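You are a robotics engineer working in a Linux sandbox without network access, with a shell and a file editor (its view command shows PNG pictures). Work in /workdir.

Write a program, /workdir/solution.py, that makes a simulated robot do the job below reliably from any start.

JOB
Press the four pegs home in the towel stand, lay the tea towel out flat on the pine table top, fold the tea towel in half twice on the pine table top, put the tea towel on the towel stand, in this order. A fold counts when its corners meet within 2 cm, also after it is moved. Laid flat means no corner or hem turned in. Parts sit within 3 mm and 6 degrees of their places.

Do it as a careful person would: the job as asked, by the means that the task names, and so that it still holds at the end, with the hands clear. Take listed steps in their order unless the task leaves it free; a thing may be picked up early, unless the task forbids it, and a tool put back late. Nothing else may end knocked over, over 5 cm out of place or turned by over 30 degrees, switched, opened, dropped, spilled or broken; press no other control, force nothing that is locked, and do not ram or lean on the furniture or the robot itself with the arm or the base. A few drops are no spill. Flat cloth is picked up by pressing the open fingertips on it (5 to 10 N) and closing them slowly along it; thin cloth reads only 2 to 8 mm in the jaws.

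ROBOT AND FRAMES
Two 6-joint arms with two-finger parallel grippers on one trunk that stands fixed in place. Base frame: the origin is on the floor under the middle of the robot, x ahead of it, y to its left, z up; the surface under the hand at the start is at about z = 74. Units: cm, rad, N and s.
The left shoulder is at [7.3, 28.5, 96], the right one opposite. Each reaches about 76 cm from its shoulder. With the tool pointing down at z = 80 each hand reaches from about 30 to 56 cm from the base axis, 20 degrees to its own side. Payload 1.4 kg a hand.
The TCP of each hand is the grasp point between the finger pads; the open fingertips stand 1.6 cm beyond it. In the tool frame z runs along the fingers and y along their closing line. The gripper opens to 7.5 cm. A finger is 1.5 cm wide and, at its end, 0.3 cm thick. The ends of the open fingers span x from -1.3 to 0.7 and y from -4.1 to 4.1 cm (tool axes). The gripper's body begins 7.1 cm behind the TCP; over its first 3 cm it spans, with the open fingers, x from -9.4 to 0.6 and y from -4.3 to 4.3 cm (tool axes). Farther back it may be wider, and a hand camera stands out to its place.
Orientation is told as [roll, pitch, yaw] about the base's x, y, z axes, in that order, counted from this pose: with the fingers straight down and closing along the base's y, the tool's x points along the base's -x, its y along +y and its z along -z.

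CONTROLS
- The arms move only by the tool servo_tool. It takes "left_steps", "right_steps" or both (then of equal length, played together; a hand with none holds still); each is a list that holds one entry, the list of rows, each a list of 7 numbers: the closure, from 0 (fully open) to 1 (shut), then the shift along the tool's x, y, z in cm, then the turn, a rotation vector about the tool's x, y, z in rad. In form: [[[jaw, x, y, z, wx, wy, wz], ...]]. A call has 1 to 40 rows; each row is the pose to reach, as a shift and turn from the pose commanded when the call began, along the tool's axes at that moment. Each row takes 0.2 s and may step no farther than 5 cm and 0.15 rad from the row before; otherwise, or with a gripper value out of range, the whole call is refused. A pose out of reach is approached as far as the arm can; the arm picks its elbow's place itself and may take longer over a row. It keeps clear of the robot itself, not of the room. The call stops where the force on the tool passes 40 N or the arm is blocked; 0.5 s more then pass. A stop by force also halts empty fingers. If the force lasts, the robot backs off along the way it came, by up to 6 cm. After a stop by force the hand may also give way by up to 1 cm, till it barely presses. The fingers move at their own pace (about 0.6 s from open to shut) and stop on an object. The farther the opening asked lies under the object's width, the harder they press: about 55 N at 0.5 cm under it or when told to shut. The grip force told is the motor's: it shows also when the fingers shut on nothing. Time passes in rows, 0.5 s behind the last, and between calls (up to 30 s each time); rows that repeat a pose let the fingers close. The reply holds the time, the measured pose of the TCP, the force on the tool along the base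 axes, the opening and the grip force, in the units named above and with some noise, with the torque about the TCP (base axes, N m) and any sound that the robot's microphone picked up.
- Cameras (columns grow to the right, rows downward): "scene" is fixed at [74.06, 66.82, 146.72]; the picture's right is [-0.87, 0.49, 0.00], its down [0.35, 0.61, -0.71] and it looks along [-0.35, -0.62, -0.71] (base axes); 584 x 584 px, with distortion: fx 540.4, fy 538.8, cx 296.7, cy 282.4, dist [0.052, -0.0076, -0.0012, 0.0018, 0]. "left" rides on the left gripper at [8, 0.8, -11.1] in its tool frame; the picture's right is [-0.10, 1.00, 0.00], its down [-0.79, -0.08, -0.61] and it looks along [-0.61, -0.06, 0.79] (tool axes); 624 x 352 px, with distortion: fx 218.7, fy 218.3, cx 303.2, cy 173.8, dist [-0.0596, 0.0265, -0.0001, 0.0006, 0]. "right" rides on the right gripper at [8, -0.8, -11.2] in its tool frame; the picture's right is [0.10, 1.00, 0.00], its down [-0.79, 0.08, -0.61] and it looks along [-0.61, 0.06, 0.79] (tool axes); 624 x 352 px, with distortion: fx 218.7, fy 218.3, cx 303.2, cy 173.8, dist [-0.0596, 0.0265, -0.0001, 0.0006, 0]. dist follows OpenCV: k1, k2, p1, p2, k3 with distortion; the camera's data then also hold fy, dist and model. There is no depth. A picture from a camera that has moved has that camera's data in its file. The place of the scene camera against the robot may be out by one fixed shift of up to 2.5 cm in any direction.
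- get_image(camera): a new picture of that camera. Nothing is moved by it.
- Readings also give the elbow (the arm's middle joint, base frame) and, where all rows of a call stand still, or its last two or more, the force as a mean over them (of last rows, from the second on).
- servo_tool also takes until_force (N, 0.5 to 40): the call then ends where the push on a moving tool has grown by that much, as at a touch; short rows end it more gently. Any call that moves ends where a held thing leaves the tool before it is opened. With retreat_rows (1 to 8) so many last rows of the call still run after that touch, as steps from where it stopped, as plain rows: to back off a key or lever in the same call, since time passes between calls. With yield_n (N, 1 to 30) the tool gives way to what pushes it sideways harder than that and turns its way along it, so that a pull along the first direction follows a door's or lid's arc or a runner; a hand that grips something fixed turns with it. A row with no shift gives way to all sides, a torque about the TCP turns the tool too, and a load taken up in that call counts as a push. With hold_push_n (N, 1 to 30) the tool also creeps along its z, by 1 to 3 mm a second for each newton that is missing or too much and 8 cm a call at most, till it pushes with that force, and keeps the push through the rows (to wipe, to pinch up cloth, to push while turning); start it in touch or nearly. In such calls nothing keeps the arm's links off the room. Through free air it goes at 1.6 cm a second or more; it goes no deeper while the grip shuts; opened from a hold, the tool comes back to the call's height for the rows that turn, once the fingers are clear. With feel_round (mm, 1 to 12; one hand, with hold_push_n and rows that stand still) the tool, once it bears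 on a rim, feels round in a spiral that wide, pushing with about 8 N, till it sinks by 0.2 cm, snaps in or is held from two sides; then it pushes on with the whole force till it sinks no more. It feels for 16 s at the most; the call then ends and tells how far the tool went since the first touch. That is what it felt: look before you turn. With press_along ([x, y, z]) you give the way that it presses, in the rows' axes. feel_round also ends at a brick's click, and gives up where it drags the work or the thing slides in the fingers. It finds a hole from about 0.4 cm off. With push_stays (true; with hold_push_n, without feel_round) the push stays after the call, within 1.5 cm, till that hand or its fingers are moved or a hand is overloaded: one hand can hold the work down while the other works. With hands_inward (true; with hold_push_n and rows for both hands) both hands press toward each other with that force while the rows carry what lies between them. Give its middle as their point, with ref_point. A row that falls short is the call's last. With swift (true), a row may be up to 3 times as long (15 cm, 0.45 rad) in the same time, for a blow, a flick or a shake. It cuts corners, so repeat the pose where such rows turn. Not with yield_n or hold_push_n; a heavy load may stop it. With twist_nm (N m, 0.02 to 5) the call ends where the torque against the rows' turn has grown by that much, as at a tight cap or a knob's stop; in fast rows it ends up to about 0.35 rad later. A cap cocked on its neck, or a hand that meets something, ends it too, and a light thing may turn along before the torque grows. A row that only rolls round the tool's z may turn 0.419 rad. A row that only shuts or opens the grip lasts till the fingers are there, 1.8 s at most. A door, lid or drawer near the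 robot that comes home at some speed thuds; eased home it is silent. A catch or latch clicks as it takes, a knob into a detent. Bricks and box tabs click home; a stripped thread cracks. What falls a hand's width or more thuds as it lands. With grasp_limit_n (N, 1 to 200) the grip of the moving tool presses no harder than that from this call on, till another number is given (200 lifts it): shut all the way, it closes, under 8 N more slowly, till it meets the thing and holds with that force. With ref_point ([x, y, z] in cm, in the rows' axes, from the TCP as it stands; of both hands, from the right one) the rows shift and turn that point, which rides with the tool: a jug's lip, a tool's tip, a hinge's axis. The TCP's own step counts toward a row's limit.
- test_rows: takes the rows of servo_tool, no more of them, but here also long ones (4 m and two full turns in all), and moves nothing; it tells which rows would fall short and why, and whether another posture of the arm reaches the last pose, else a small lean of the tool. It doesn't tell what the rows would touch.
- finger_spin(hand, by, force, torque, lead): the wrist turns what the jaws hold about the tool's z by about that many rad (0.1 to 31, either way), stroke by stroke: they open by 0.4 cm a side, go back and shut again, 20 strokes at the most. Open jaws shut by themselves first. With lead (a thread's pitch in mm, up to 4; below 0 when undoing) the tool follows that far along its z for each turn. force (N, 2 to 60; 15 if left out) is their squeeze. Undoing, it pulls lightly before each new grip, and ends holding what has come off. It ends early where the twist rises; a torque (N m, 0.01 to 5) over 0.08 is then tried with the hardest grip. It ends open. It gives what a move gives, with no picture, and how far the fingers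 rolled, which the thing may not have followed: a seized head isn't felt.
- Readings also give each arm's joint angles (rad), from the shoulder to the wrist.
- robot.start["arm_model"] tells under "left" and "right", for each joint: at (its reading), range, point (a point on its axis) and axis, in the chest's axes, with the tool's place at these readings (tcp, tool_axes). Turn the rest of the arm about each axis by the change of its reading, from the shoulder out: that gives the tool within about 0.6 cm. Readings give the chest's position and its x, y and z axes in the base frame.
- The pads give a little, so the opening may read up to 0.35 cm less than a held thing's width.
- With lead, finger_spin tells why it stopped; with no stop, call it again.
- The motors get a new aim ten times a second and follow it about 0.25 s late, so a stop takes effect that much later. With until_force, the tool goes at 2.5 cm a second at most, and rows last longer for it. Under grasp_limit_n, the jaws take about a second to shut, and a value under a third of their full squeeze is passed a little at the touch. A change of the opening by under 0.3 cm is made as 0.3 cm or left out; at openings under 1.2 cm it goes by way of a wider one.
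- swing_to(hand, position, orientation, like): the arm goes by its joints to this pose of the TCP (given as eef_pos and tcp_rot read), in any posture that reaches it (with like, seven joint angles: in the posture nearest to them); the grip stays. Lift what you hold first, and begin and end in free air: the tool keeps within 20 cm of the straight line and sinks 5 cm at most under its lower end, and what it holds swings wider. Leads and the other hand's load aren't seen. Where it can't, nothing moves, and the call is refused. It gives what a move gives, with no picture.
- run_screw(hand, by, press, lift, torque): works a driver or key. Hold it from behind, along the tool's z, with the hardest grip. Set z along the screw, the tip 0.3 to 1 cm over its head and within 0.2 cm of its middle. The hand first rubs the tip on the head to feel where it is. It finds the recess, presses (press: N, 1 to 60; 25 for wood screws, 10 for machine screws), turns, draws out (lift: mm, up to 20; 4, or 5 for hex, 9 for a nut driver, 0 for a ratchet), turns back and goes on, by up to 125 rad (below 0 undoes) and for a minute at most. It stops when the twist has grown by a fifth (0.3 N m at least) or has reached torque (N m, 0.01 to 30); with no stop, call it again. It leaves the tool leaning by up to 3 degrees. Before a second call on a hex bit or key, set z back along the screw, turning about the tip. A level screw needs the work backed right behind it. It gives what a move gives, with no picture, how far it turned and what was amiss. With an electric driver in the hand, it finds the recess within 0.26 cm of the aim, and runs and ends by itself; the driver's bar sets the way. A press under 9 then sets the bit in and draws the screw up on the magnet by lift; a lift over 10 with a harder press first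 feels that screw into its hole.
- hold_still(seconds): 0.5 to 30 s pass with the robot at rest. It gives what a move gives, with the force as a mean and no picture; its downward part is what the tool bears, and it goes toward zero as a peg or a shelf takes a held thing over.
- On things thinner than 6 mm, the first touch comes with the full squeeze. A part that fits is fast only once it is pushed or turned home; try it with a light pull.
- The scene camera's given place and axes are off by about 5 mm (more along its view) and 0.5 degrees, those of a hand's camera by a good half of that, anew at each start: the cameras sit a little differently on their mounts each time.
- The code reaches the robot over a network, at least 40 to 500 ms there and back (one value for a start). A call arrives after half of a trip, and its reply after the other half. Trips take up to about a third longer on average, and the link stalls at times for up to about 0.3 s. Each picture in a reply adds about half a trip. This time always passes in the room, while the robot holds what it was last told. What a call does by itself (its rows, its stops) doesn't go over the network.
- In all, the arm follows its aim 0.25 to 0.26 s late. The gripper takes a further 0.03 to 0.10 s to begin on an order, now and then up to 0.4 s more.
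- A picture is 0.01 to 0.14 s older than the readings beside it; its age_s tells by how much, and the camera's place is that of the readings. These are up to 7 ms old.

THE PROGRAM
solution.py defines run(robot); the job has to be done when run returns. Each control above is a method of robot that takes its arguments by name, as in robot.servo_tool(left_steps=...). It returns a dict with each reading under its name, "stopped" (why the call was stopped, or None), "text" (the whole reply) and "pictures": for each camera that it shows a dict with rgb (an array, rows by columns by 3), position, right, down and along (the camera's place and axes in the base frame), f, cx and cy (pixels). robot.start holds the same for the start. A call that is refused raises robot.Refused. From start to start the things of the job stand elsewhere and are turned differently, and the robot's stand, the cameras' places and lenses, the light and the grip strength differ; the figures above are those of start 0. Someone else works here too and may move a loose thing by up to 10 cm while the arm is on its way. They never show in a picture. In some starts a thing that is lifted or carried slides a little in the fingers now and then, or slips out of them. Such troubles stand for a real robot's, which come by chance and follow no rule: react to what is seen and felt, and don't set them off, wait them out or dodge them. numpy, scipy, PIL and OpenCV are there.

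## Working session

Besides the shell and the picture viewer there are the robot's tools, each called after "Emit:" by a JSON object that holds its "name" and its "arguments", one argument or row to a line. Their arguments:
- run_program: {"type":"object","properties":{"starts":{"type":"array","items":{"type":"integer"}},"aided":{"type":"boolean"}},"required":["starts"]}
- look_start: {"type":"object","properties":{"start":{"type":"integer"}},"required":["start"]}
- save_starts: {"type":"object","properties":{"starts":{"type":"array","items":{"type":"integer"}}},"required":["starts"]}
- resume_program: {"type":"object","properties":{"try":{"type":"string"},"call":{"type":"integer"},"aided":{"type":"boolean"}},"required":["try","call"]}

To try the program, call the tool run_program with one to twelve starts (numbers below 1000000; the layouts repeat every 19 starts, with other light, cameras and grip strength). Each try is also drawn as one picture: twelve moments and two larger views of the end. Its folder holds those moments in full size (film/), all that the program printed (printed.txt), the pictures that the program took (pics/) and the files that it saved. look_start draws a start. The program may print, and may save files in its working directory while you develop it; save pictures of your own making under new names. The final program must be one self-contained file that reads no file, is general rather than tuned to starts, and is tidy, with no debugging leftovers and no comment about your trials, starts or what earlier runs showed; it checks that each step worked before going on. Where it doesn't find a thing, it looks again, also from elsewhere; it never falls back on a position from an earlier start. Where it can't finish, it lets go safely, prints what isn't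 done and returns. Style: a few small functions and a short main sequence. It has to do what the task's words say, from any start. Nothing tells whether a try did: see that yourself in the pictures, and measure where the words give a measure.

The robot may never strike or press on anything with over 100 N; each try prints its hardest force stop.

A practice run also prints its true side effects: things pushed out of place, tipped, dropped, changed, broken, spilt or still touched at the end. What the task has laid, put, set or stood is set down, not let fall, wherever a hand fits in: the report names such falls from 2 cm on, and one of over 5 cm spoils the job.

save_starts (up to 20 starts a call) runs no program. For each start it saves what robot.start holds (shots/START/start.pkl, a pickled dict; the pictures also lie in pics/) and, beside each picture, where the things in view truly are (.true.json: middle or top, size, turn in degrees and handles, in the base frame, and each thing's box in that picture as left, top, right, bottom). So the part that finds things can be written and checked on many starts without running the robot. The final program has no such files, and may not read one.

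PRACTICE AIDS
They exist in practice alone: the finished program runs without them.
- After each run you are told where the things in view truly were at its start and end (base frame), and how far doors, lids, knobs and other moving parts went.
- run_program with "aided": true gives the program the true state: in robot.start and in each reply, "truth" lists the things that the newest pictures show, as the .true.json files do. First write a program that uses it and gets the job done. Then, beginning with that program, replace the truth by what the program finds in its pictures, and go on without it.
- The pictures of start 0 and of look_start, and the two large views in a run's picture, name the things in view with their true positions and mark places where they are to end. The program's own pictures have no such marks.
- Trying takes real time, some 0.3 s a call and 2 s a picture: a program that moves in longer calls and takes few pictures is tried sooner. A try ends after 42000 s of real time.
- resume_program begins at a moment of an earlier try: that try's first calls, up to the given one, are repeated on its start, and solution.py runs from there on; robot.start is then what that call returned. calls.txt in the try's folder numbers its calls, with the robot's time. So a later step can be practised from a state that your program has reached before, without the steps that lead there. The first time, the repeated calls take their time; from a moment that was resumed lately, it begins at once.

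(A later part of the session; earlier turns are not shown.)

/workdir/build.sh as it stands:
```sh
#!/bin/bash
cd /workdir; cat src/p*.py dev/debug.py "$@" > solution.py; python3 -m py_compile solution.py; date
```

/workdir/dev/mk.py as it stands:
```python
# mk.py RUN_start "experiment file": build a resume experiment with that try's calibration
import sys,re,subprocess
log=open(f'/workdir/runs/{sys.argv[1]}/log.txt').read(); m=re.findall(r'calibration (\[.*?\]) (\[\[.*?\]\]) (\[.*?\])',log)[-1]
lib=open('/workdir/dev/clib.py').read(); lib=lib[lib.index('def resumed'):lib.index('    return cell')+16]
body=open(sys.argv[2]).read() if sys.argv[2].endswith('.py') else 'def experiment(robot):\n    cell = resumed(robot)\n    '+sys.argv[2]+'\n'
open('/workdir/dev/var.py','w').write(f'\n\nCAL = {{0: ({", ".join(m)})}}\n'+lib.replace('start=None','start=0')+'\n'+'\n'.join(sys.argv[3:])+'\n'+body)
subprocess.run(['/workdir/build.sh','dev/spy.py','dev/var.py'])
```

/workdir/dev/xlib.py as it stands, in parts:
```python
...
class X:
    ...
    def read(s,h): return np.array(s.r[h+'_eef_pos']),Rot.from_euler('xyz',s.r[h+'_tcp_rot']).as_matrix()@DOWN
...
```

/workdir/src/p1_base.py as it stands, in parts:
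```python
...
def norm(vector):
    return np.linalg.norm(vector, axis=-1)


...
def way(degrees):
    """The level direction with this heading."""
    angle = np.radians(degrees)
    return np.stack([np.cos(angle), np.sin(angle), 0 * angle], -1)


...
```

View /workdir/view/a.png

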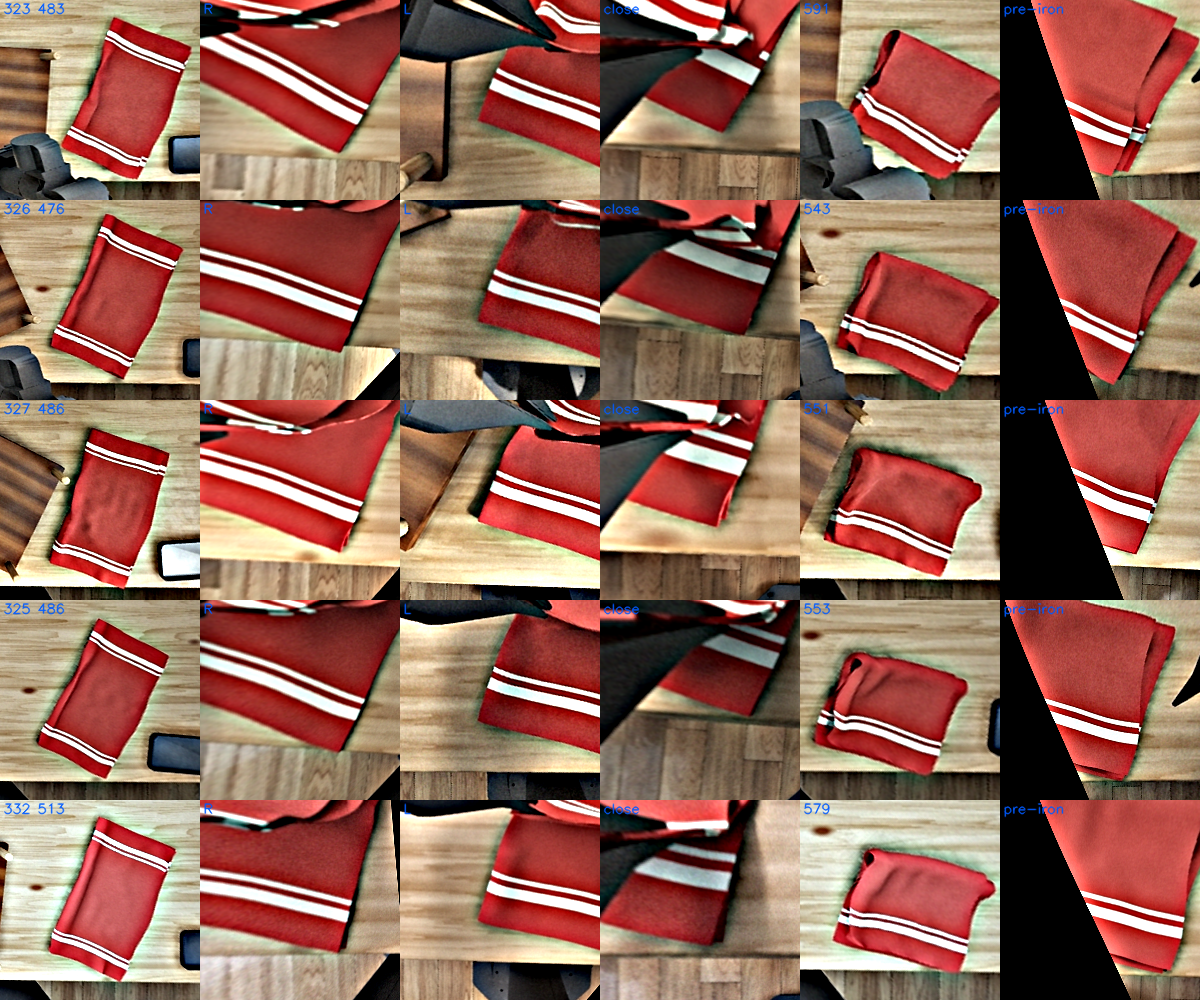

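```bash
cd /workdir; cat dev/spy.py | head -60; cat dev/c.sh; for r in 119 120 121 123 125 126 130 133 137; do echo -n "$r:$(ls runs/${r}_*/data.jsonl 2>/dev/null | wc -l) "; done; echo; python3 - <<'E'
import json
for l in list(open('runs/137_start290/data.jsonl'))[-26:]:
    print(l[:170].strip())
E
```

```text
# ---- cloth diagnostics
import json
OUT = open('data.jsonl', 'w')
def rec(kind, **k):
    print(json.dumps(dict(kind=kind, n=DBG['n'], c=DBG['calls']) | {a: (np.round(b, 2).tolist() if isinstance(b, (np.ndarray, float, list)) else b) for a, b in k.items()}), file=OUT, flush=True)
def towel():
    T = truth('tea towel'); return T[0] if T else None
def rel(c, o, t): return (np.array(c) - o) @ np.array([way(t), way(t + 90), UP]).T
def spread(c): return norm(c[:, None] - c).max()
def peek():
    DBG['cell'].scene(); T = towel()
    if T is None: DBG['cell'].left.look(); T = towel()
    return T
def wrap(name, after):
    f = globals()[name]
    def g(*a, **k):
        r = f(*a, **k)
        try: after(r, *a, **k)
        except Exception: log('spy failed', name, traceback.format_exc().splitlines()[-1])
        return r
    globals()[name] = g
_init = Cell.__init__
def _keep(self, robot): _init(self, robot); DBG['cell'] = self
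Cell.__init__ = _keep
def _corner(r, view, guess, inward, spread=4):
    T = towel(); c = np.array(T['own_corners']); near = [i for i in range(4) if norm(c[i] - guess) < 8]; P = c[near] if near else np.array(T['corners'])[[norm(np.array(T['corners']) - guess).argmin()]]
    rec('corner', which=''.join('ABCD'[i] for i in near) or 'K', inward=round(float(inward)), found=None if r is None else r[:2], true=rel(P, at(guess if r is None else r, 74), inward))
wrap('find_corner', _corner)
def _held(kind, arms):
    T = peek(); c = np.array(T['own_corners'])
    for a in arms:
        a.look(); q = (c - a.tip()) @ a.pose()[1]; rec(kind, side=a.side, w=a.width(), jaws=q[norm(q) < 7], **DBG['before'])
wrap('pinch', lambda r, arm, *a: _held('pinch', [arm]))
_scoop = scoop
def scoop(arm, lip, overhang, inward, side):
    c = np.array((towel() or peek())['own_corners']); q = rel(c, lip, inward)
    try:
        r = _scoop(arm, lip, overhang, inward, side)
    finally:
        DBG['before'] = dict(at=q[norm(q) < 6], lean=round(float(np.degrees(np.arccos(-arm.goal()[1][2, 2]))))); _held('face', [arm])
    rec('reach', r=rel(r, lip, inward)[:2]); return r
_pat = iron_corner
def iron_corner(arm, corner, inward, facing):
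    c0 = np.array(peek()['own_corners']); _pat(arm, corner, inward, facing); arm.look(); T = towel() or peek(); c = np.array(T['own_corners'])
    if T['lies_open'] > 0.8: rec('iron0', z0=float(c0[0, 2] - 74), z=c[:, 2] - 74)
    elif norm(c[0] - c[1]) > 15: rec('iron1', AD=rel(c[0], c[3], inward + 45), BC=rel(c[1], c[2], inward + 45), top=T['top_z'] - 74, rimz=np.array(T['corners'])[:, 2] - 74)
    else: rec('iron2', at=rel(c, c[2], inward), w0=float(spread(c0)), w1=float(spread(c)), top=T['top_z'] - 74)
def _laid(r, cell, tips, course, *a):
    T = peek(); c = np.array(T['own_corners'])
    if norm(c[0] - c[1]) > 15: rec('fold1', AD=rel(c[0], c[3], course), BC=rel(c[1], c[2], course), D=c[3] - [0, 0, 74], course=float(course))
    else: rec('fold2', miss=rel(c, c[1:3].mean(0), course), worst=float(spread(c)), S=c[1:3].mean(0) - [0, 0, 74], course=float(course), rim=np.array(T['corners'])[:, :2])
wrap('lay_onto', _laid)
def _flat(r, corners, area, slack):
    T = peek(); c = np.array(T['own_corners']); rec('flat', ok=bool(r), seen=norm(corners - np.roll(corners, -1, 0)), area=area / 1360, open=T['lies_open'], top=T['top_z'] - 74, sides=norm(c - np.roll(c, -1, 0)), z=c[:, 2] - 74)
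wrap('lies_flat', _flat)
wrap('find_tray', lambda r, view: rec('tray', off=None if r is None else r.mean(0) - truth('peg tray')[0]['centre']))
def _end(r, cell, *a):
    T = peek(); c = np.array(T['own_corners']); rec('end', miss=rel(c, c.mean(0), cell.stand[2]), worst=float(spread(c)), centre=np.array(T['centre']) - at(cell.stand, BOARD), open=T['lies_open'])
#!/bin/bash
# c.sh ["experiment body"]: build src + diagnostics (+ resume experiment)
cd /workdir
if [ -n "$1" ]; then sed -n '1,/^    return cell/p' dev/clib.py > dev/var.py; printf 'def experiment(robot):\n    %s\n' "$1" >> dev/var.py; ./build.sh dev/spy.py dev/var.py; else ./build.sh dev/spy.py; fi
119:12 120:12 121:12 123:12 125:12 126:12 130:12 133:12 137:12 
{"kind": "tl0", "n": 147, "c": 557, "fold": 2, "course": -10.92, "Lt": [34.69, 8.73], "Rt": [33.18, -7.0], "corner": [30.74, -7.41]}
{"kind": "tl", "n": 148, "c": 558, "tag": "begin", "fold": 2, "P": [[42.3, -10.5, 14.2], [30.4, -7.6, 0.1], [30.2, -7.4, 0.2], [42.3, -9.8, 14.1]], "L": [44.58, 6.81, 11.
{"kind": "tl", "n": 149, "c": 560, "tag": "move", "fold": 2, "P": [[32.9, -7.2, 6.2], [30.4, -7.6, 0.1], [30.2, -7.4, 0.2], [33.2, -6.6, 5.7]], "L": [35.39, 8.65, 3.82],
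{"kind": "corner", "n": 150, "c": 562, "which": "ABCD", "inward": 34, "found": [30.73, -7.55], "true": [[2.0, -0.93, 6.2], [-0.3, 0.14, 0.1], [-0.35, 0.42, 0.2], [2.58, -
{"kind": "tl", "n": 151, "c": 564, "tag": "move", "fold": 2, "P": [[32.5, -7.2, 3.8], [30.4, -7.6, 0.1], [30.2, -7.4, 0.2], [32.8, -6.6, 3.3]], "L": [35.15, 8.53, 1.65],
{"kind": "tl", "n": 152, "c": 567, "tag": "settled", "fold": 2, "P": [[31.7, -7.6, 3.8], [30.3, -7.7, 0.1], [30.2, -7.5, 0.2], [32.0, -7.0, 3.2]], "L": [34.65, 8.51, 1.78
{"kind": "release", "n": 153, "c": 569, "side": "right", "which": "ABCD", "jaws": [[0.45, -0.03, -2.53], [0.65, 3.22, -0.27], [0.45, 3.24, -0.41], [-0.13, 0.07, -1.85]],
{"kind": "release", "n": 154, "c": 571, "side": "left", "which": "", "jaws": [], "at": [], "h": 1.78, "miss": [0.05, -0.11, -0.02], "t": -47, "lean": 25}
{"kind": "tl", "n": 155, "c": 573, "tag": "move", "fold": 2, "P": [[31.7, -7.6, 3.8], [30.3, -7.7, 0.1], [30.2, -7.5, 0.2], [32.0, -7.0, 3.2]], "L": [34.63, 8.49, 1.78],
{"kind": "tl", "n": 156, "c": 575, "tag": "move", "fold": 2, "P": [[30.6, -7.2, 3.2], [30.4, -7.7, 0.1], [30.2, -7.5, 0.2], [30.8, -6.1, 2.8]], "L": [34.42, 8.87, 1.63],
{"kind": "tl", "n": 157, "c": 578, "tag": "away_right", "fold": 2, "P": [[29.5, -7.3, 0.5], [30.4, -7.7, 0.1], [30.2, -7.5, 0.2], [29.7, -6.1, 0.5]], "L": [34.42, 8.87, 1
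{"kind": "tl", "n": 158, "c": 582, "tag": "away_left", "fold": 2, "P": [[29.5, -7.3, 0.5], [30.4, -7.7, 0.1], [30.2, -7.5, 0.2], [29.7, -6.1, 0.5]], "L": [32.11, 39.19, 2
{"kind": "flop", "n": 159, "c": 583, "moved": [[-2.2, 0.3, -3.3], [0.1, 0.0, 0.0], [0.0, 0.0, 0.0], [-2.3, 0.9, -2.7]]}
{"kind": "fold2", "n": 160, "c": 584, "miss": [[-0.84, 0.14, 0.35], [0.12, -0.08, -0.05], [-0.12, 0.08, 0.05], [-0.87, 1.36, 0.35]], "worst": 1.79, "S": [30.3, -7.6, 0.15
{"kind": "corner", "n": 162, "c": 588, "which": "ABCD", "inward": 34, "found": [29.7, -8.06], "true": [[0.26, 0.74, 0.5], [0.78, -0.09, 0.1], [0.73, 0.19, 0.2], [1.1, 1.6
{"kind": "iron2", "n": 163, "c": 596, "at": [[-0.49, 0.7, 0.3], [-0.03, -0.22, -0.1], [0.0, 0.0, 0.0], [0.29, 1.5, 0.3]], "w0": 1.79, "w1": 1.79, "top": 2.8}
{"kind": "corner", "n": 167, "c": 606, "which": "ABCD", "inward": 34, "found": [29.34, -7.58], "true": [[0.27, 0.64, 0.5], [0.73, -0.28, 0.1], [0.76, -0.06, 0.2], [1.05,
{"kind": "slide", "n": 169, "c": 614, "asked": [[-1.86, -0.0]], "went": [[-1.8, 0.1, 0.0], [-1.8, 0.1, 0.0], [-1.8, 0.1, 0.0], [-1.8, 0.1, 0.0]], "tray": [37.8, -31.3]}
{"kind": "corner", "n": 170, "c": 618, "which": "ABCD", "inward": 34, "found": [27.29, -6.92], "true": [[0.08, 0.46, 0.4], [0.55, -0.46, -0.1], [0.52, -0.32, 0.0], [0.94,
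{"kind": "face", "n": 172, "c": 636, "side": "left", "w": 0.41, "jaws": [[-0.44, -0.02, -3.25], [-1.14, -0.33, -1.46], [-0.84, -0.31, -2.15], [0.74, -0.14, -2.62]], "at":
{"kind": "reach", "n": 172, "c": 636, "r": [-0.49, -0.04]}
{"kind": "release", "n": 175, "c": 644, "side": "left", "which": "ABCD", "jaws": [[-0.62, 0.23, -3.82], [-1.3, -0.06, -2.08], [-1.06, 0.01, -2.68], [0.5, 0.17, -3.08]], "
{"kind": "flop", "n": 176, "c": 649, "moved": [[-1.1, -1.1, -4.2], [-1.6, -0.8, -3.1], [-1.4, -0.9, -3.4], [-1.4, -1.1, -3.7]]}
{"kind": "corner", "n": 178, "c": 653, "which": "ABCD", "inward": 21, "found": [39.91, 26.48], "true": [[0.06, -0.11, 2.2], [0.61, -0.33, 1.8], [0.43, -0.26, 2.0], [0.21,
{"kind": "iron2", "n": 179, "c": 661, "at": [[-0.37, 0.15, 0.3], [0.19, -0.07, -0.2], [0.0, 0.0, 0.0], [-0.18, 1.47, 0.1]], "w0": 1.53, "w1": 1.61, "top": 4.2}
{"kind": "end", "n": 181, "c": 664, "miss": [[-0.28, -0.24, 0.25], [0.28, -0.46, -0.25], [0.09, -0.38, -0.05], [-0.09, 1.08, 0.05]], "worst": 1.61, "centre": [-0.0, 0.19,
```

```bash
cd /workdir; cat > dev/st.py <<'E'
exec(open('/workdir/dev/dv.py').read())
def sp(c): c=np.array(c); return norm(c[:,None]-c).max()
def tb(c,t=0):
    c=np.array(c); d=(c[0]+c[3]-c[1]-c[2])/2; return np.array([d@way(t),d@way(t+90)])
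R=[]
for run in sys.argv[1].split(','):
  for d in sorted(glob.glob(f'/workdir/runs/{run}_start*')):
    D=[json.loads(l) for l in open(d+'/data.jsonl')]
    i=[k for k,x in enumerate(D) if x['kind']=='fold2']
    if not i: continue
    f=D[i[-1]]; E=D[i[-1]:]
    ir=[x for x in E if x['kind']=='iron2']; fa=[x for x in E if x['kind']=='face']; en=[x for x in E if x['kind']=='end']
    if not ir or not fa or len(fa[0]['at'])<4: continue
    c=f['course']; inw=min(c+45,15)
    rl=[x for x in D[:i[-1]] if x['kind']=='release' and x['side']=='right'][-1]; J=np.array(rl['jaws'])[[0,-1]]
    row=np.r_[int(run),int(d[-3:]),c,f['S'][0],tb(f['miss']),tb(ir[0]['at'],-45),tb(fa[0]['at'],c-inw),tb(ir[-1]['at'],-45) if en else [np.nan]*2,f['worst'],ir[0]['w1'],sp(fa[0]['at']),en[0]['worst'] if en else 9,len(fa),J[:,0].mean(),J[:,2].mean()]
    R.append(row)
R=np.array(R); np.save('/tmp/R.npy',R)
print('run start course Sx | fold2 | iron | slide | end | spreads | grips jaws')
for r in R:
    if r[15]>float(sys.argv[2]): print('%d %d %4.0f %4.1f | %4.1f %4.1f | %4.1f %4.1f | %4.1f %4.1f | %4.1f %4.1f | %.1f %.1f %.1f %.1f | %d %4.1f %4.1f'%tuple(r))
for run in np.unique(R[:,0]):
    Q=R[R[:,0]==run]; print(int(run),np.nanmean(Q[:,4:12],0),np.nanstd(Q[:,4:12],0))
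for a,n in ((4,'iron'),(6,'slide'),(8,'carry')):
    d=R[:,a+2:a+4]-R[:,a:a+2]; print(n,np.nanmean(d,0),np.nanstd(d,0))
E
python3 dev/st.py 120,121,123,125,126,130,133,137 1.75
```

```text
run start course Sx | fold2 | iron | slide | end | spreads | grips jaws
120 161  -13 29.6 |  0.2  0.5 |  0.3  0.5 |  0.2  0.4 |  0.2  0.4 | 2.1 2.1 2.1 2.4 | 1  0.0 -2.5
121 168  -13 30.3 |  0.2  1.2 | -0.1  1.5 | -0.5  1.6 | -0.8  1.8 | 2.4 2.5 2.7 3.1 | 1  0.1 -2.8
121 172  -12 28.7 |  0.8 -0.4 |  0.8 -0.5 |  0.7 -0.6 | -0.3 -0.7 | 1.3 1.2 1.5 1.8 | 2  1.1 -2.7
121 175  -15 31.3 | -0.1  1.0 | -0.1  1.0 | -0.1  1.0 | -0.2  0.9 | 2.1 2.2 2.3 2.1 | 1 -0.2 -1.8
123 183  -14 30.1 |  0.1  1.1 |  0.1  1.1 |  0.0  1.0 |  0.2  1.0 | 2.4 2.2 2.3 1.9 | 1  0.0 -2.4
123 185  -12 29.4 |  0.9  1.0 |  0.9  1.0 |  0.9  0.9 |  1.4  1.1 | 2.5 2.4 2.6 2.4 | 1 -0.2 -2.2
123 188  -10 30.6 |  1.6 -0.6 |  1.4 -0.8 |  1.2 -1.0 |  1.7 -0.4 | 4.6 4.7 4.7 4.8 | 1 -0.5 -1.5
125 204  -23 30.6 |  0.2 -0.8 |  0.2 -0.8 |  0.2 -0.9 |  0.7 -0.4 | 3.0 3.0 3.0 2.1 | 3  1.0 -2.2
125 205  -21 30.4 | -0.3 -0.1 | -0.3 -0.1 | -0.4 -0.1 |  nan  nan | 1.0 1.0 1.0 9.0 | 1  1.4 -2.4
125 207  -15 29.3 |  0.5 -0.5 |  0.5 -0.5 |  0.4 -0.6 |  0.4 -0.9 | 1.6 1.6 1.8 2.2 | 1  0.6 -1.8
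125 214  -18 30.0 |  0.2 -0.0 |  0.2 -0.1 |  0.1 -0.1 |  0.1 -0.3 | 1.6 1.6 1.6 1.9 | 1  0.4 -2.3
125 215  -19 30.7 |  0.5 -1.0 |  0.4 -1.0 |  0.3 -1.0 |  0.6 -1.2 | 2.2 2.2 2.2 2.7 | 1  0.8 -2.0
126 221  -15 30.5 | -0.4  0.6 | -0.5  0.7 | -0.6  0.7 | -0.5  0.8 | 1.5 1.7 1.8 1.9 | 1  0.5 -2.0
126 224  -21 30.6 |  0.5 -0.6 |  0.5 -0.7 |  0.4 -0.6 |  0.7 -0.5 | 2.8 2.7 2.8 2.2 | 2  0.5 -1.8
130 251  -13 30.4 |  0.8  0.0 |  0.7  0.1 |  0.7  0.1 |  nan  nan | 1.2 1.2 1.3 9.0 | 1  1.7 -2.3
130 253  -15 29.6 |  0.7  0.1 |  0.6  0.0 |  0.5 -0.0 | -0.2 -0.6 | 1.0 0.9 1.4 1.9 | 1  0.5 -1.8
130 257  -17 30.2 |  0.7 -0.4 |  0.6 -0.5 |  0.6 -0.5 |  0.7 -0.8 | 2.0 2.0 2.1 2.3 | 1  1.0 -1.7
133 259  -23 32.1 |  0.2  0.5 | -0.5  0.7 | -0.9  0.9 | -0.3  1.1 | 1.6 1.6 1.9 2.0 | 1  0.2 -2.2
133 269  -19 30.1 |  1.3  0.0 |  0.9  0.2 |  0.4  0.4 |  1.3  0.7 | 1.9 1.9 2.4 2.8 | 1  0.6 -2.2
133 281  -21 29.6 | -0.3  0.5 | -1.3  0.9 | -1.5  0.9 | -1.8  0.6 | 1.3 2.6 2.8 2.5 | 4  0.5 -2.1
133 283  -20 30.3 | -1.1  0.7 | -1.8  1.0 | -1.8  1.1 |  nan  nan | 2.5 3.5 3.5 9.0 | 3  0.1 -2.4
133 284  -12 30.4 |  0.4  0.7 |  0.5  0.7 |  0.4  0.6 |  0.5  0.6 | 2.0 2.0 2.0 2.2 | 1  0.6 -2.4
133 286  -17 29.9 |  0.1 -0.7 |  0.1 -0.8 | -0.0 -0.8 |  nan  nan | 2.0 2.1 2.1 9.0 | 4  1.3 -2.5
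137 298  -17 31.0 | -0.4  0.5 | -0.4  0.5 | -0.5  0.5 | -0.2  0.3 | 1.7 1.6 1.7 1.9 | 1  0.4 -2.4
120 [ 0.44  0.03  0.41  0.03  0.32 -0.01  0.42  0.05] [0.31 0.36 0.25 0.34 0.28 0.31 0.36 0.39]
121 [0.36 0.39 0.33 0.4  0.25 0.4  0.13 0.43] [0.29 0.49 0.3  0.53 0.34 0.56 0.44 0.64]
123 [0.33 0.35 0.28 0.32 0.23 0.28 0.35 0.22] [0.56 0.56 0.49 0.57 0.47 0.59 0.69 0.54]
125 [ 0.23 -0.11  0.21 -0.13  0.17 -0.15  0.28 -0.26] [0.32 0.51 0.32 0.51 0.31 0.52 0.41 0.56]
126 [0.36 0.04 0.33 0.05 0.28 0.02 0.38 0.09] [0.31 0.35 0.34 0.36 0.34 0.37 0.4  0.45]
130 [ 0.16 -0.17 -0.02 -0.11 -0.07 -0.13 -0.19 -0.41] [0.52 0.27 0.62 0.29 0.61 0.29 0.65 0.39]
133 [ 0.21  0.18 -0.29  0.33 -0.52  0.4  -0.19  0.4 ] [0.56 0.39 0.75 0.48 0.7  0.48 0.87 0.37]
137 [-0.1  -0.03 -0.21 -0.01 -0.25  0.   -0.06 -0.07] [0.47 0.46 0.41 0.49 0.38 0.51 0.47 0.34]
iron [-0.12  0.03] [0.22 0.09]
slide [-0.08 -0.01] [0.11 0.06]
carry [ 0.08 -0.05] [0.31 0.27]
```

```bash
cd /workdir; cat > dev/st2.py <<'E'
exec(open('/workdir/dev/dv.py').read())
def tb(c,t=0):
    c=np.array(c); d=(c[0]+c[3]-c[1]-c[2])/2; return np.array([d@way(t),d@way(t+90)])
R=[]
for run in sys.argv[1].split(','):
  for d in sorted(glob.glob(f'/workdir/runs/{run}_start*')):
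    D=[json.loads(l) for l in open(d+'/data.jsonl')]
    i=[k for k,x in enumerate(D) if x['kind']=='fold2'][-1]
    f=D[i]; E=D[i:]; ir=[x for x in E if x['kind']=='iron2']; fa=[x for x in E if x['kind']=='face']
    c=f['course']; inw=min(c+45,15); F=np.array([way(c),way(c+90)])[:,:2]
    j=[k for k,x in enumerate(D) if x['kind']=='tl0'][-1]
    K=[x for x in D[:j] if x['kind']=='corner'][-1]; end=np.array(K['found']); cor=np.array(D[j]['corner'])
    tl=[x for x in D[j:i] if x['kind']=='tl']; b=tl[0]; s=[x for x in tl if x['tag']=='settled'][0]
    P0=np.array(b['P'])[1:3,:2].mean(0); P1=np.array(tl[-1]['P'])[1:3,:2].mean(0)
    push=tb(fa[0]['at'],c-inw)[0]-tb(f['miss'])[0]
    R.append(np.r_[int(run),int(d[-3:]),c,norm(end-cor),F@(np.array(b['R'][:2])-cor),b['R'][2],F@(np.array(b['L'][:2])-end),b['L'][2],F@(np.array(s['R'][:2])-cor),F@(np.array(s['L'][:2])-end),F@(P1-P0),tb(f['miss'])[0],push,ir[0]['top']])
R=np.array(R)
print('run start course len| Rlook | Llook | Rend | Lend | drag | miss push top')
for r in sorted(R.tolist(),key=lambda r:(r[0],r[-2])): print('%d %d %4.0f %4.1f | %4.1f %4.1f %4.1f | %4.1f %4.1f %4.1f | %4.1f %4.1f | %4.1f %4.1f | %4.1f %4.1f | %5.2f %5.2f %.1f'%tuple(r))
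E
python3 dev/st2.py 133,137; cat dev/mk2.py; cat dev/x_f2.py
```

```text
run start course len| Rlook | Llook | Rend | Lend | drag | miss push top
133 234  -18 19.4 | 12.4  0.9 12.7 |  9.2 -4.0 12.5 |  2.9  2.1 |  0.2 -2.6 | -0.1  0.0 |  0.27 -1.36 4.4
133 285  -23 19.6 | 10.5 -0.9 12.5 |  5.7 -5.4 12.1 |  2.7  2.5 | -0.1 -2.0 |  0.0  0.1 |  0.27 -1.30 2.3
133 281  -21 19.1 | 12.5  0.8 12.6 |  8.5 -2.4 12.6 |  3.0  2.3 |  0.1 -0.9 | -0.8 -0.1 | -0.26 -1.26 2.9
133 259  -23 19.2 | 10.9 -1.2 12.3 |  5.9 -5.7 12.7 |  2.5  2.2 | -0.2 -2.2 |  0.2 -0.1 |  0.17 -1.03 2.2
133 269  -19 18.8 | 12.3 -0.5 12.4 |  8.6 -4.4 12.3 |  3.3  1.6 |  0.3 -2.6 | -0.1 -0.1 |  1.31 -0.87 2.8
133 262  -14 19.0 | 11.8  0.6 12.3 |  9.4 -2.3 12.5 |  3.3  1.6 |  0.5 -1.8 | -0.4  0.0 |  0.83 -0.85 3.2
133 283  -20 19.3 | 12.6  1.6 12.6 |  8.6 -2.2 12.5 |  3.0  2.4 |  0.1 -1.3 | -0.1  0.1 | -1.09 -0.68 2.8
133 273  -19 19.7 | 12.6  2.1 12.7 |  9.1 -2.4 12.7 |  3.1  2.4 |  0.3 -1.7 | -0.5 -0.2 |  0.00 -0.51 3.0
133 257  -16 19.1 | 12.0 -0.1 12.5 |  9.3 -3.7 12.4 |  2.8  1.8 |  0.1 -2.2 | -0.1 -0.1 |  0.48 -0.44 3.8
133 279  -22 18.6 | 11.8  1.1 12.3 |  7.3 -2.0 12.3 |  3.0  2.2 |  0.0 -1.0 | -0.1  0.1 |  0.02 -0.30 3.0
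133 286  -17 19.2 | 12.0  2.0 12.5 |  9.2 -2.3 12.8 |  2.8  2.2 |  0.2 -2.4 |  0.5 -0.3 |  0.15 -0.18 2.8
133 284  -12 19.3 | 11.2  2.5 12.4 |  9.5 -1.9 12.6 |  3.8  1.9 |  1.0 -2.9 |  0.1 -0.5 |  0.36  0.02 2.7
137 292  -15 19.2 | 12.4  0.0 12.5 | 10.4 -3.4 12.6 |  2.8  1.3 |  1.2 -2.6 | -0.1 -0.1 |  0.49 -0.44 2.8
137 289  -17 19.2 | 11.3  0.1 12.4 |  8.9 -3.9 12.2 |  2.0  1.4 |  0.7 -2.8 | -0.3 -0.1 |  0.21 -0.42 2.9
137 296  -18 18.8 | 11.4  2.3 12.5 |  9.1 -1.3 12.3 |  1.3  1.8 | -0.3 -2.2 | -1.4  0.2 |  0.55 -0.31 4.2
137 288  -17 19.0 | 11.6 -0.1 12.5 |  9.2 -3.4 12.4 |  2.7  1.4 |  1.2 -2.4 | -0.0 -0.0 |  0.04 -0.17 2.9
137 291  -16 19.2 | 12.5  1.5 12.5 | 10.4 -1.9 12.5 |  2.4  1.6 |  0.8 -2.2 | -0.3  0.2 |  0.13 -0.17 3.0
137 298  -17 19.2 | 11.3  0.5 12.5 |  9.0 -3.5 12.5 |  2.5  1.7 |  1.1 -2.6 | -0.1  0.0 | -0.36 -0.10 3.0
137 293  -17 19.1 | 11.9  1.1 12.4 |  9.7 -1.6 12.5 |  2.0  1.6 |  0.5 -1.6 | -0.1  0.1 | -0.41 -0.09 3.0
137 287  -11 17.6 | 12.4  1.8 12.4 | 11.4 -0.3 12.0 |  2.6  2.0 |  1.2 -0.3 |  0.3 -0.0 | -0.36 -0.05 3.4
137 294  -16 18.5 | 11.9  0.4 12.3 |  9.6 -2.9 12.3 |  2.5  1.2 |  1.1 -2.6 | -0.0 -0.0 | -0.08 -0.04 3.2
137 297  -15 19.4 | 12.3  1.2 12.6 | 10.4 -2.5 12.6 |  2.3  1.5 |  0.9 -2.0 |  0.3 -0.3 | -0.91 -0.02 3.1
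137 290  -11 19.7 | 12.0  0.7 12.3 | 10.9 -3.1 11.9 |  2.3  0.8 |  0.8 -3.3 |  0.0 -0.1 | -0.85 -0.02 2.8
137 295  -21 18.2 | 11.5  2.0 12.5 |  8.0 -1.1 12.5 |  1.5  1.6 | -0.1 -1.6 | -1.2 -0.1 |  0.36  0.00 4.0
# mk2.py RUN_start 'variant dict': fold-2 lay-down experiment
import sys,json,subprocess
D=[json.loads(l) for l in open(f'/workdir/runs/{sys.argv[1]}/data.jsonl')]
i=[k for k,d in enumerate(D) if d['kind']=='tl0' and d['fold']==2][0]; T0,B=D[i],D[i+1]
lean=[d for d in D[:i] if d['kind']=='face'][-1]['lean']
subprocess.run(['python3','/workdir/dev/mk.py',sys.argv[1],'/workdir/dev/x_f2.py',f'T0={T0!r}\nB0={B!r}\nLEAN={lean}\nV={sys.argv[2]}\n'])
print('resume at',T0['c'])
def experiment(robot):
    cell = resumed(robot); left, right = cell.left, cell.right; sc = SECOND_COURSE
    left.jaw = right.jaw = 1.0
    for arm, g, t, m in ((right, B0['Rg'], lean(sc + 90, 25) @ hand(sc + 100), [1.5]), (left, B0['Lg'], lean(sc - 90, 30) @ hand(sc + 75), (2.5, 1.0))):
        arm.command = arm.as_read(arm.pose()[0] + g, arm.placed(arm.tip() + g, t, margins=m)[1])
    course, corner = T0['course'], at(T0['corner'], TABLE); u, w = way(course), way(course + 90)
    tip = at(T0['Rt'], TABLE) + (V['tip'] - 1.7) * way(0) + V.get('side', 0) * w; span = (at(T0['Lt'], 0) - at(T0['Rt'], 0)) @ w
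    turns = {left: lean(course - 35, 25) @ hand(course + 55), right: lean(0, LEAN) @ hand(90)}; shift = np.zeros(3)
    def places(ahead, height, lead, inn):
        p = at(tip + shift, TABLE + height) + ahead * u
        return {left: p + (span - inn) * w - lead * u, right: p}
    def poses(*a): return {arm: arm.placed(p, turns[arm], margins=[2.3, 1.0]) for arm, p in places(*a).items()}
    together(*(poses(*p) for p in V['path']), step=1.5)
    seen = find_corner(right.look(), corner, course + 45, 3.5); shift = shift if seen is None else seen - corner
    *last, end = V['last']
    together(*(poses(*p) for p in last), step=1.5)
    _settle(places(*end), steps=5)
    _let(right, left)
    def offs(): c = np.array(peek()['own_corners']); return ' '.join('%s %4.1f %4.1f' % (n, *q[:2]) for n, q in zip('ABD', rel(c, c[2], course)[[0, 1, 3]])) + ' sp %.1f' % spread(c)
    a = offs(); _pat(left, corner, course + 45, course - 45); b = offs()
    p = corner + 19 * w + 2 * u + 9 * UP; left.move(left.placed(p + 3 * way(course - 45), lean(course - 45, -10) @ hand(course - 45), margins=[1.0]), jaw=0.3); v = left.look()
    s = np.linspace(5, -5, 200); g = at(corner + 19 * w + 2 * u, TABLE + 0.4) + s[:, None, None] * u + s[None, :, None] * w; px = v.project(g).astype(np.float32)
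    im = cv2.remap(v.rgb, px[..., 0], px[..., 1], cv2.INTER_CUBIC); im = np.clip(im + 1.5 * (im - cv2.GaussianBlur(im, (0, 0), 8)), 0, 255).astype(np.uint8)
    cv2.imwrite('crease.png', im[..., ::-1]); print(V['name'], a, '| ironed', b)
```

```bash
cd /workdir; for d in runs/13[4-6]_*; do echo $d; grep '^V=' $d/solution.py; cat $d/printed.txt | tail -2; done; cat dev/mk.py; sed -n '1,/^    return cell/p' dev/clib.py; cat dev/x_t.py | head -40; cat src/p5_arm.py
```

```text
runs/134_start281
V=dict(name='slackhem',tip=1.0,path=((4.3,10.5,2.2,0.5),(2,7.3,2.6,1.5),(0.9,4,2.9,1.8)),last=((0.5,1.7,2.5,1.8),(0,1.8,1.4,0)))
slackhem A -0.4  0.6 B  1.0  0.2 D -0.3  0.3 sp 1.6 | ironed A -0.5  0.7 B  1.0  0.1 D -0.3  0.2 sp 1.7
real s 89
runs/135_start281
V=dict(name='base',tip=1.7,path=((4.3,10.5,2.9,0),(2,7.3,2.9,0),(0.9,4,2.9,0)),last=((0.5,1.7,2.9,0),(0,1.8,2.9,0)))
base A  0.0  0.8 B  1.0  0.1 D  0.6  0.3 sp 1.3 | ironed A -1.4  1.4 B  1.0  0.2 D -0.6  0.7 sp 2.7
real s 101
runs/136_start281
V=dict(name='lead1.4',tip=1.0,path=((4.3,10.5,1.4,0),(2,7.3,1.4,0),(0.9,4,1.4,0)),last=((0.5,1.7,1.4,0),(0,1.8,1.4,0)))
lead1.4 A -0.1  0.6 B  1.1  0.1 D  0.1  0.3 sp 1.4 | ironed A -0.3  0.6 B  1.0  0.1 D -0.0  0.3 sp 1.5
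real s 108
# mk.py RUN_start "experiment file": build a resume experiment with that try's calibration
import sys,re,subprocess
log=open(f'/workdir/runs/{sys.argv[1]}/log.txt').read(); m=re.findall(r'calibration (\[.*?\]) (\[\[.*?\]\]) (\[.*?\])',log)[-1]
lib=open('/workdir/dev/clib.py').read(); lib=lib[lib.index('def resumed'):lib.index('    return cell')+16]
body=open(sys.argv[2]).read() if sys.argv[2].endswith('.py') else 'def experiment(robot):\n    cell = resumed(robot)\n    '+sys.argv[2]+'\n'
open('/workdir/dev/var.py','w').write(f'\n\nCAL = {{0: ({", ".join(m)})}}\n'+lib.replace('start=None','start=0')+'\n'+'\n'.join(sys.argv[3:])+'\n'+body)
subprocess.run(['/workdir/build.sh','dev/spy.py','dev/var.py'])


# ---- cloth experiments
CAL = {0: ([47.95, 27.23, -3.31], [[0.04, -0.32, 0.12], [-1.0, -2.45, 2.97], [0.42, -0.54, -2.44]], [0.77, 0.48, -0.97]),
       10: ([51.86, 29.41, 15.08], [[0.03, 0.24, -0.2], [0.26, 3.63, 0.51], [1.71, 1.23, -2.2]], [-0.34, 0.19, -0.4]),
       11: ([51.69, 37.25, -10.38], [[0.09, -0.06, -0.09], [-1.71, -2.7, -1.34], [-0.53, 5.72, -1.86]], [1.24, -1.28, -0.17]),
       12: ([51.42, 35.05, 18.93], [[-0.22, -0.02, 0.34], [0.33, -3.1, 0.7], [0.34, 2.33, -1.18]], [-0.01, -0.02, -0.34]),
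       2: ([50.01, 41.83, 8.02], [[0.16, -0.0, -0.01], [-2.04, -1.5, 0.56], [2.08, -1.09, -5.65]], [0.74, -0.22, -0.2]),
       8: ([50.16, 30.68, 17.93], [[0.08, 0.16, 0.46], [-1.02, 2.84, 1.76], [1.26, -1.53, -2.0]], [-0.6, 0.74, -0.46]),
       9: ([50.64, 35.45, -5.15], [[-0.12, 0.17, -0.27], [0.53, 2.58, -1.02], [0.99, 2.95, -0.11]], [-0.13, -0.29, -0.1])}
def resumed(robot, start=None):
    robot.start = dict(robot.start, **{'chest position': [0, 0, 96.0], 'arm_model': {h: {'point': [[6.0, y, -4.09]]} for h, y in (('left', 30.), ('right', -30.))}})
    cell = Cell(robot); pic = robot.get_image(camera='scene')['pictures']['scene']; eye = np.array(pic['position'])
    if start is None:
        c = truth('towel stand')[0]['centre']; start = min(CAL, key=lambda s: norm(np.array(CAL[s][0][:2]) - c[:2]))
    stand, tw, shift = CAL[start]; tw = np.radians(tw)
    cell.stand, cell.scene_error = np.array(stand), (motion(eye, tw[0]), np.array(shift)); cell.left.twist, cell.right.twist = tw[1:]
    for arm in (cell.left, cell.right):
        arm.jaw = float(arm.width() < 0.8) or 1 - arm.width() / 7.5
        arm.command = arm.reading()
    return cell
def experiment(robot):
    cell = resumed(robot); arm = cell.left
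    corner = sight_corner(arm, np.array([29.1, -6, TABLE]), 33, -75)
    for y in (-9, -5, -1, 3):
      out = []
      for inward in (0, 8, 15, 23, 30, 38):
        lip = np.array([28.8, y, TABLE]); overhang = 2.3; why = ''
        def lower_finger(out, up, jaw=0.0):
            across = np.cos(np.radians(tilt)) * way(inward) + np.sin(np.radians(tilt)) * UP
            return lip - out * way(inward) + up * UP + (1 - jaw) * OPENING / 2 * across
        for tilt in range(37, 10, -3):
            turn = lean(inward, tilt) @ hand(inward - 90)
            below = np.clip(OPENING * np.sin(np.radians(tilt)) - 1.2, 2, 3.2)
            start = max(overhang + 1.2 - below * np.tan(np.radians(tilt)), 1.0)
            path = [tip_at(lower_finger(*place), turn) for place in ((4.5, 3), (4.5, 0), (start + 1.6, -below))]
            rows = copy.copy(arm).rows([(point - 0.9 * way(inward) - 0.4 * UP, turn) for point, _ in path], [])
            t = robot.test_rows(left_steps=rows)['text']
            if 'would fall short' not in t: break
            why = t
        out.append(tilt)
        if y == -5: log('X why', inward, tilt, why[:330])
      log('X y', y, out)


# ---------------------------------------------------------------- the arms

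FULL_STRETCH = 51.45  # from shoulder to wrist
STIFFNESS = 1900.0, 7800.0, 7800.0  # of wrist, elbow and shoulder, in N cm per rad
GEAR_PLAY = 0.6  # sideways, at the fingertips


class Arm:
    """One arm. A pose is a pair of the TCP's place and the tool's axes, corrected for the wrist's measured twist."""

    def __init__(self, robot, side):
        self.robot, self.side, self.state = robot, side, robot.start
        self.root = at(robot.start["arm_model"][side]["point"][0], robot.start["chest position"][2])
        self.twist, self.jaw = np.zeros(3), float(self.width() < 7)
        self.command, self.adrift, self.sounds = self.reading(), False, ""
        self.view = None  # the hand camera's last picture
        self.peg = None  # the held peg's foot in the tool's axes, and the tool's axes that stand it upright
        self.pressed = None  # the pose in which the fingertips press on the cloth

    def width(self):
        return self.state[self.side + "_gripper_width"]

    def reading(self):
        turn = Rotation.from_euler("xyz", self.state[self.side + "_tcp_rot"]).as_matrix() @ DOWN
        return np.array(self.state[self.side + "_eef_pos"], float), turn

    def joints(self, point, turn):
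        """For a pose: the places of shoulder, wrist and hub, and the axes of the two joints between the last two."""
        hub = point - 16.55 * turn[:, 2] - 4.4 * turn[:, 0]
        out = unit(at(hub - self.root, 0))
        across = np.cross(UP, out)
        down = unit(turn[:, 2] - across * (turn[:, 2] @ across))
        return self.root + 2 * out, hub - 7.4 * down, hub, across, np.cross(across, down)

    def spare_reach(self, point, turn):
        shoulder, wrist = self.joints(*self.as_read(point, turn))[:2]
        return FULL_STRETCH - norm(wrist - shoulder)

    def reaches(self, point, turn, margin=1.5):
        """Whether the pose leaves this margin of reach and keeps the wrist's joints within their ranges."""
        point, turn = self.as_read(point, turn)
        shoulder, wrist, hub, across, back = self.joints(point, turn)
        span, out = min(norm(wrist - shoulder), 51.5), np.cross(across, UP)
        forearm = np.arctan2((wrist - shoulder)[2], (wrist - shoulder) @ out) - np.arccos((span - 62 / span) / 50.4)
        pitch = np.arctan2((hub - wrist) @ out, (wrist - hub)[2])
        return span < FULL_STRETCH - margin and forearm - pitch < 0.17 and back @ turn[:, 0] > np.cos(2.0)

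    def error(self, point, turn, twist):
        """What takes a pose as read to the true one if the wrist's joints are off by twist.

        The readings are right in place, though not in angle, for fingers that point straight down ahead."""
        def bend(point, turn):
            _, wrist, hub, across, back = self.joints(point, turn)
            return motion(wrist, twist[1] * across) @ motion(hub, twist[0] * back + twist[2] * turn[:, 2])

        ahead, error = self.root + [35, 0, -15], bend(point, turn)
        error[:3, 3] += ahead - moved(bend(ahead, DOWN), ahead, DOWN)[0]
        return error

    def as_true(self, point, turn):
        return moved(self.error(point, turn, self.twist), point, turn)

    def as_read(self, point, turn):
        pose = point, turn
        for _ in range(2):
            pose = moved(np.linalg.inv(self.error(*pose, self.twist)), point, turn)
        return pose

    def pose(self):
        return self.as_true(*self.reading())

    def tip(self):
        point, turn = self.pose()
        return point + FINGER * turn[:, 2]

    def goal(self):
        return self.as_true(*self.command)

    def outward(self, point, tilt):
        """The pose at point whose fingers lean away from the shoulder by tilt."""
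        facing = heading(np.asarray(point) - self.root)
        return np.array(point, float), lean(facing, tilt) @ hand(facing)

    def least_tilt(self, point, least):
        return next((tilt for tilt in range(least, 60, 2)
                     if self.reaches(*self.outward(point, tilt), np.interp(tilt, [30, 40], [2.6, 1.5]))), 60)

    def placed(self, tip, turn, towards=None, margins=(2.5, 1.0)):
        """The pose with the fingertips at tip, turned so but leaning as much as the reach asks for."""
        towards = heading(tip - self.root) if towards is None else towards
        for margin, tilt in itertools.product(margins, sorted(range(-30, 70, 2), key=abs)):
            if self.reaches(*tip_at(tip, lean(towards, tilt) @ turn), margin):
                return tip_at(tip, lean(towards, tilt) @ turn)
        return tip_at(tip, turn)

    def can_take(self, *poses):
        """Whether the arm gets through these poses without meeting the robot."""
        rows = copy.copy(self).rows(poses, [])
        return "would fall short" not in self.robot.test_rows(**{self.side + "_steps": rows})["text"]

    def pressing(self, point, turn, force):
        """The pose to command so that the soft joints press straight down with force at this pose."""
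        shoulder, wrist = self.joints(point, turn)[:2]
        pose = point, turn
        for pivot, stiffness in zip((wrist, self.state[self.side + "_elbow"], shoulder), STIFFNESS):
            pose = moved(motion(pivot, np.cross(point - pivot, -force * UP) / stiffness), *pose)
        return pose

    def rows(self, poses, jaws):
        """The servo rows for these poses, the last of which becomes the commanded one."""
        (origin, axes), rows = self.command, []
        for k, pose in enumerate(poses):
            point, turn = self.command = self.as_read(*pose)
            self.jaw = jaws[k] if k < len(jaws) else self.jaw
            rows.append([self.jaw, *(axes.T @ (point - origin)), *rotvec(axes.T @ turn)])
        return [rows]

    def move(self, *poses, **options):
        move({self: poses}, **options)

    def grip(self, jaw):
        self.move(self.goal(), jaw=jaw)

    def shift(self, vector, **options):
        point, turn = self.goal()
        self.move((point + vector, turn), **options)

    def anchor(self):
        """In free air: makes the commanded pose known again after a call that was cut short."""
        if self.adrift:
            point, turn = self.command
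            with contextlib.suppress(self.robot.Refused):
                self.state = self.robot.swing_to(
                    hand=self.side, position=list(point), like=self.state[self.side + "_joint angles"],
                    orientation=list(Rotation.from_matrix(turn @ DOWN).as_euler("xyz")))
                self.adrift = False

    def make_way(self):
        """Goes out to its side, so that the other arm can work in the middle."""
        self.move(self.outward(at([32, 1.3 * self.root[1]], 96), 5))
        self.anchor()

    def look(self):
        """A picture from the hand at rest, with the gripper hidden in it."""
        self.state = self.robot.hold_still(seconds=0.5)
        view = View(self.robot.get_image(camera=self.side)["pictures"][self.side])
        point, turn = self.reading()
        parts = [itertools.product((-9, -0.2), (-5.3, 5.3), (-7, -10))]
        for side in (-1, 1):
            inner = side * self.width() / 2
            parts.append([*itertools.product((-1.3, 0.8), (inner, inner + side * 0.4), [1.8]),
                          *itertools.product((-4, 0.8), (inner, inner + side * 2.6), [-6]),
                          *itertools.product((-9, 0.5), (inner - side * 2, inner + side * 2.6), [-7.5])])
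        for part in parts:
            view.hide(point + np.array(list(part)) @ turn.T)
        self.view = view.corrected(self.error(point, turn, self.twist))
        return self.view


def play(paths, jaws=None, **options):
    """Runs one row for each pose of each arm's path, with the jaws listed for it. Gives the rows left, and why."""
    count = max(map(len, paths.values()))
    for first in range(0, count, 40):
        steps = {arm.side + "_steps": arm.rows(path[first:first + 40], (jaws or {}).get(arm, [])[first:])
                 for arm, path in paths.items()}
        reply = next(iter(paths)).robot.servo_tool(**steps, **options)
        for arm in paths:
            arm.state = reply
            arm.sounds += reply.get("heard") or ""
        why = reply["stopped"] or " ".join(f"{key}: {reply[key]}" for key in reply if "out of reach" in key)
        if why:
            row = re.search(r"row (\d+)", why)
            done = first + int(row[1] if row else 1)
            for arm, path in paths.items():
                short = re.search(arm.side + r" hand out of reach.*?short by ([\d.]+)", why)
                cut_short = reply["stopped"] or short and float(short[1]) > 0.3
                arm.command, arm.adrift = arm.reading() if cut_short else arm.as_read(*path[:done][-1]), True
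            return max(count - done, 1), why
    return 0, None


def move(stations, jaw=None, step=4.0, rest=1, patience=3):
    """Takes the arms together through their lists of poses, in straight lines; goes on after a harmless stop."""
    paths = {arm: [arm.goal()] for arm in stations}
    for poses in zip(*stations.values()):
        legs = [(path[-1], pose) for path, pose in zip(paths.values(), poses)]
        count = 1 + int(max(max(norm(b[0] - a[0]) / step, norm(rotvec(a[1].T @ b[1])) / 0.13) for a, b in legs))
        for path, leg in zip(paths.values(), legs):
            path += [between(*leg, (i + 1) / count) for i in range(count)]
    left, why = play({arm: path[1:] + path[-1:] * rest for arm, path in paths.items()},
                     None if jaw is None else {arm: [jaw] for arm in paths})
    if why and max(norm(arm.goal()[0] - path[-1][0]) for arm, path in paths.items()) + 2 * ("reach" not in why) > 1:
        patience -= 1 if "reach" in why or "left the tool" in why else 2
        if patience < 0:
            raise Trouble(f"a move was cut short ({why})")
        move({arm: path[-max(left - rest, 1):] for arm, path in paths.items()}, None, step + 0.1, rest, patience)


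def together(*stations, **options):
    """Moves the arms through stations that each give a pose for every arm."""
    move({arm: [station[arm] for station in stations] for arm in stations[0]}, **options)


def settle(tips, axes=(1, 1, 1), steps=4):
    """Pushes the commands on until the fingertips, which the joints' friction holds back, are at their places."""
    for _ in range(steps):
        misses = {arm: (tip - arm.tip()) * axes for arm, tip in tips.items()}
        poses = {arm: (arm.goal()[0] + miss * min(1, 0.8 / norm(miss)), arm.goal()[1])
                 for arm, miss in misses.items() if norm(miss) > 0.25}
        poses = {arm: pose for arm, pose in poses.items() if arm.spare_reach(*pose) > 0.4}
        if poses:
            together(poses)
```

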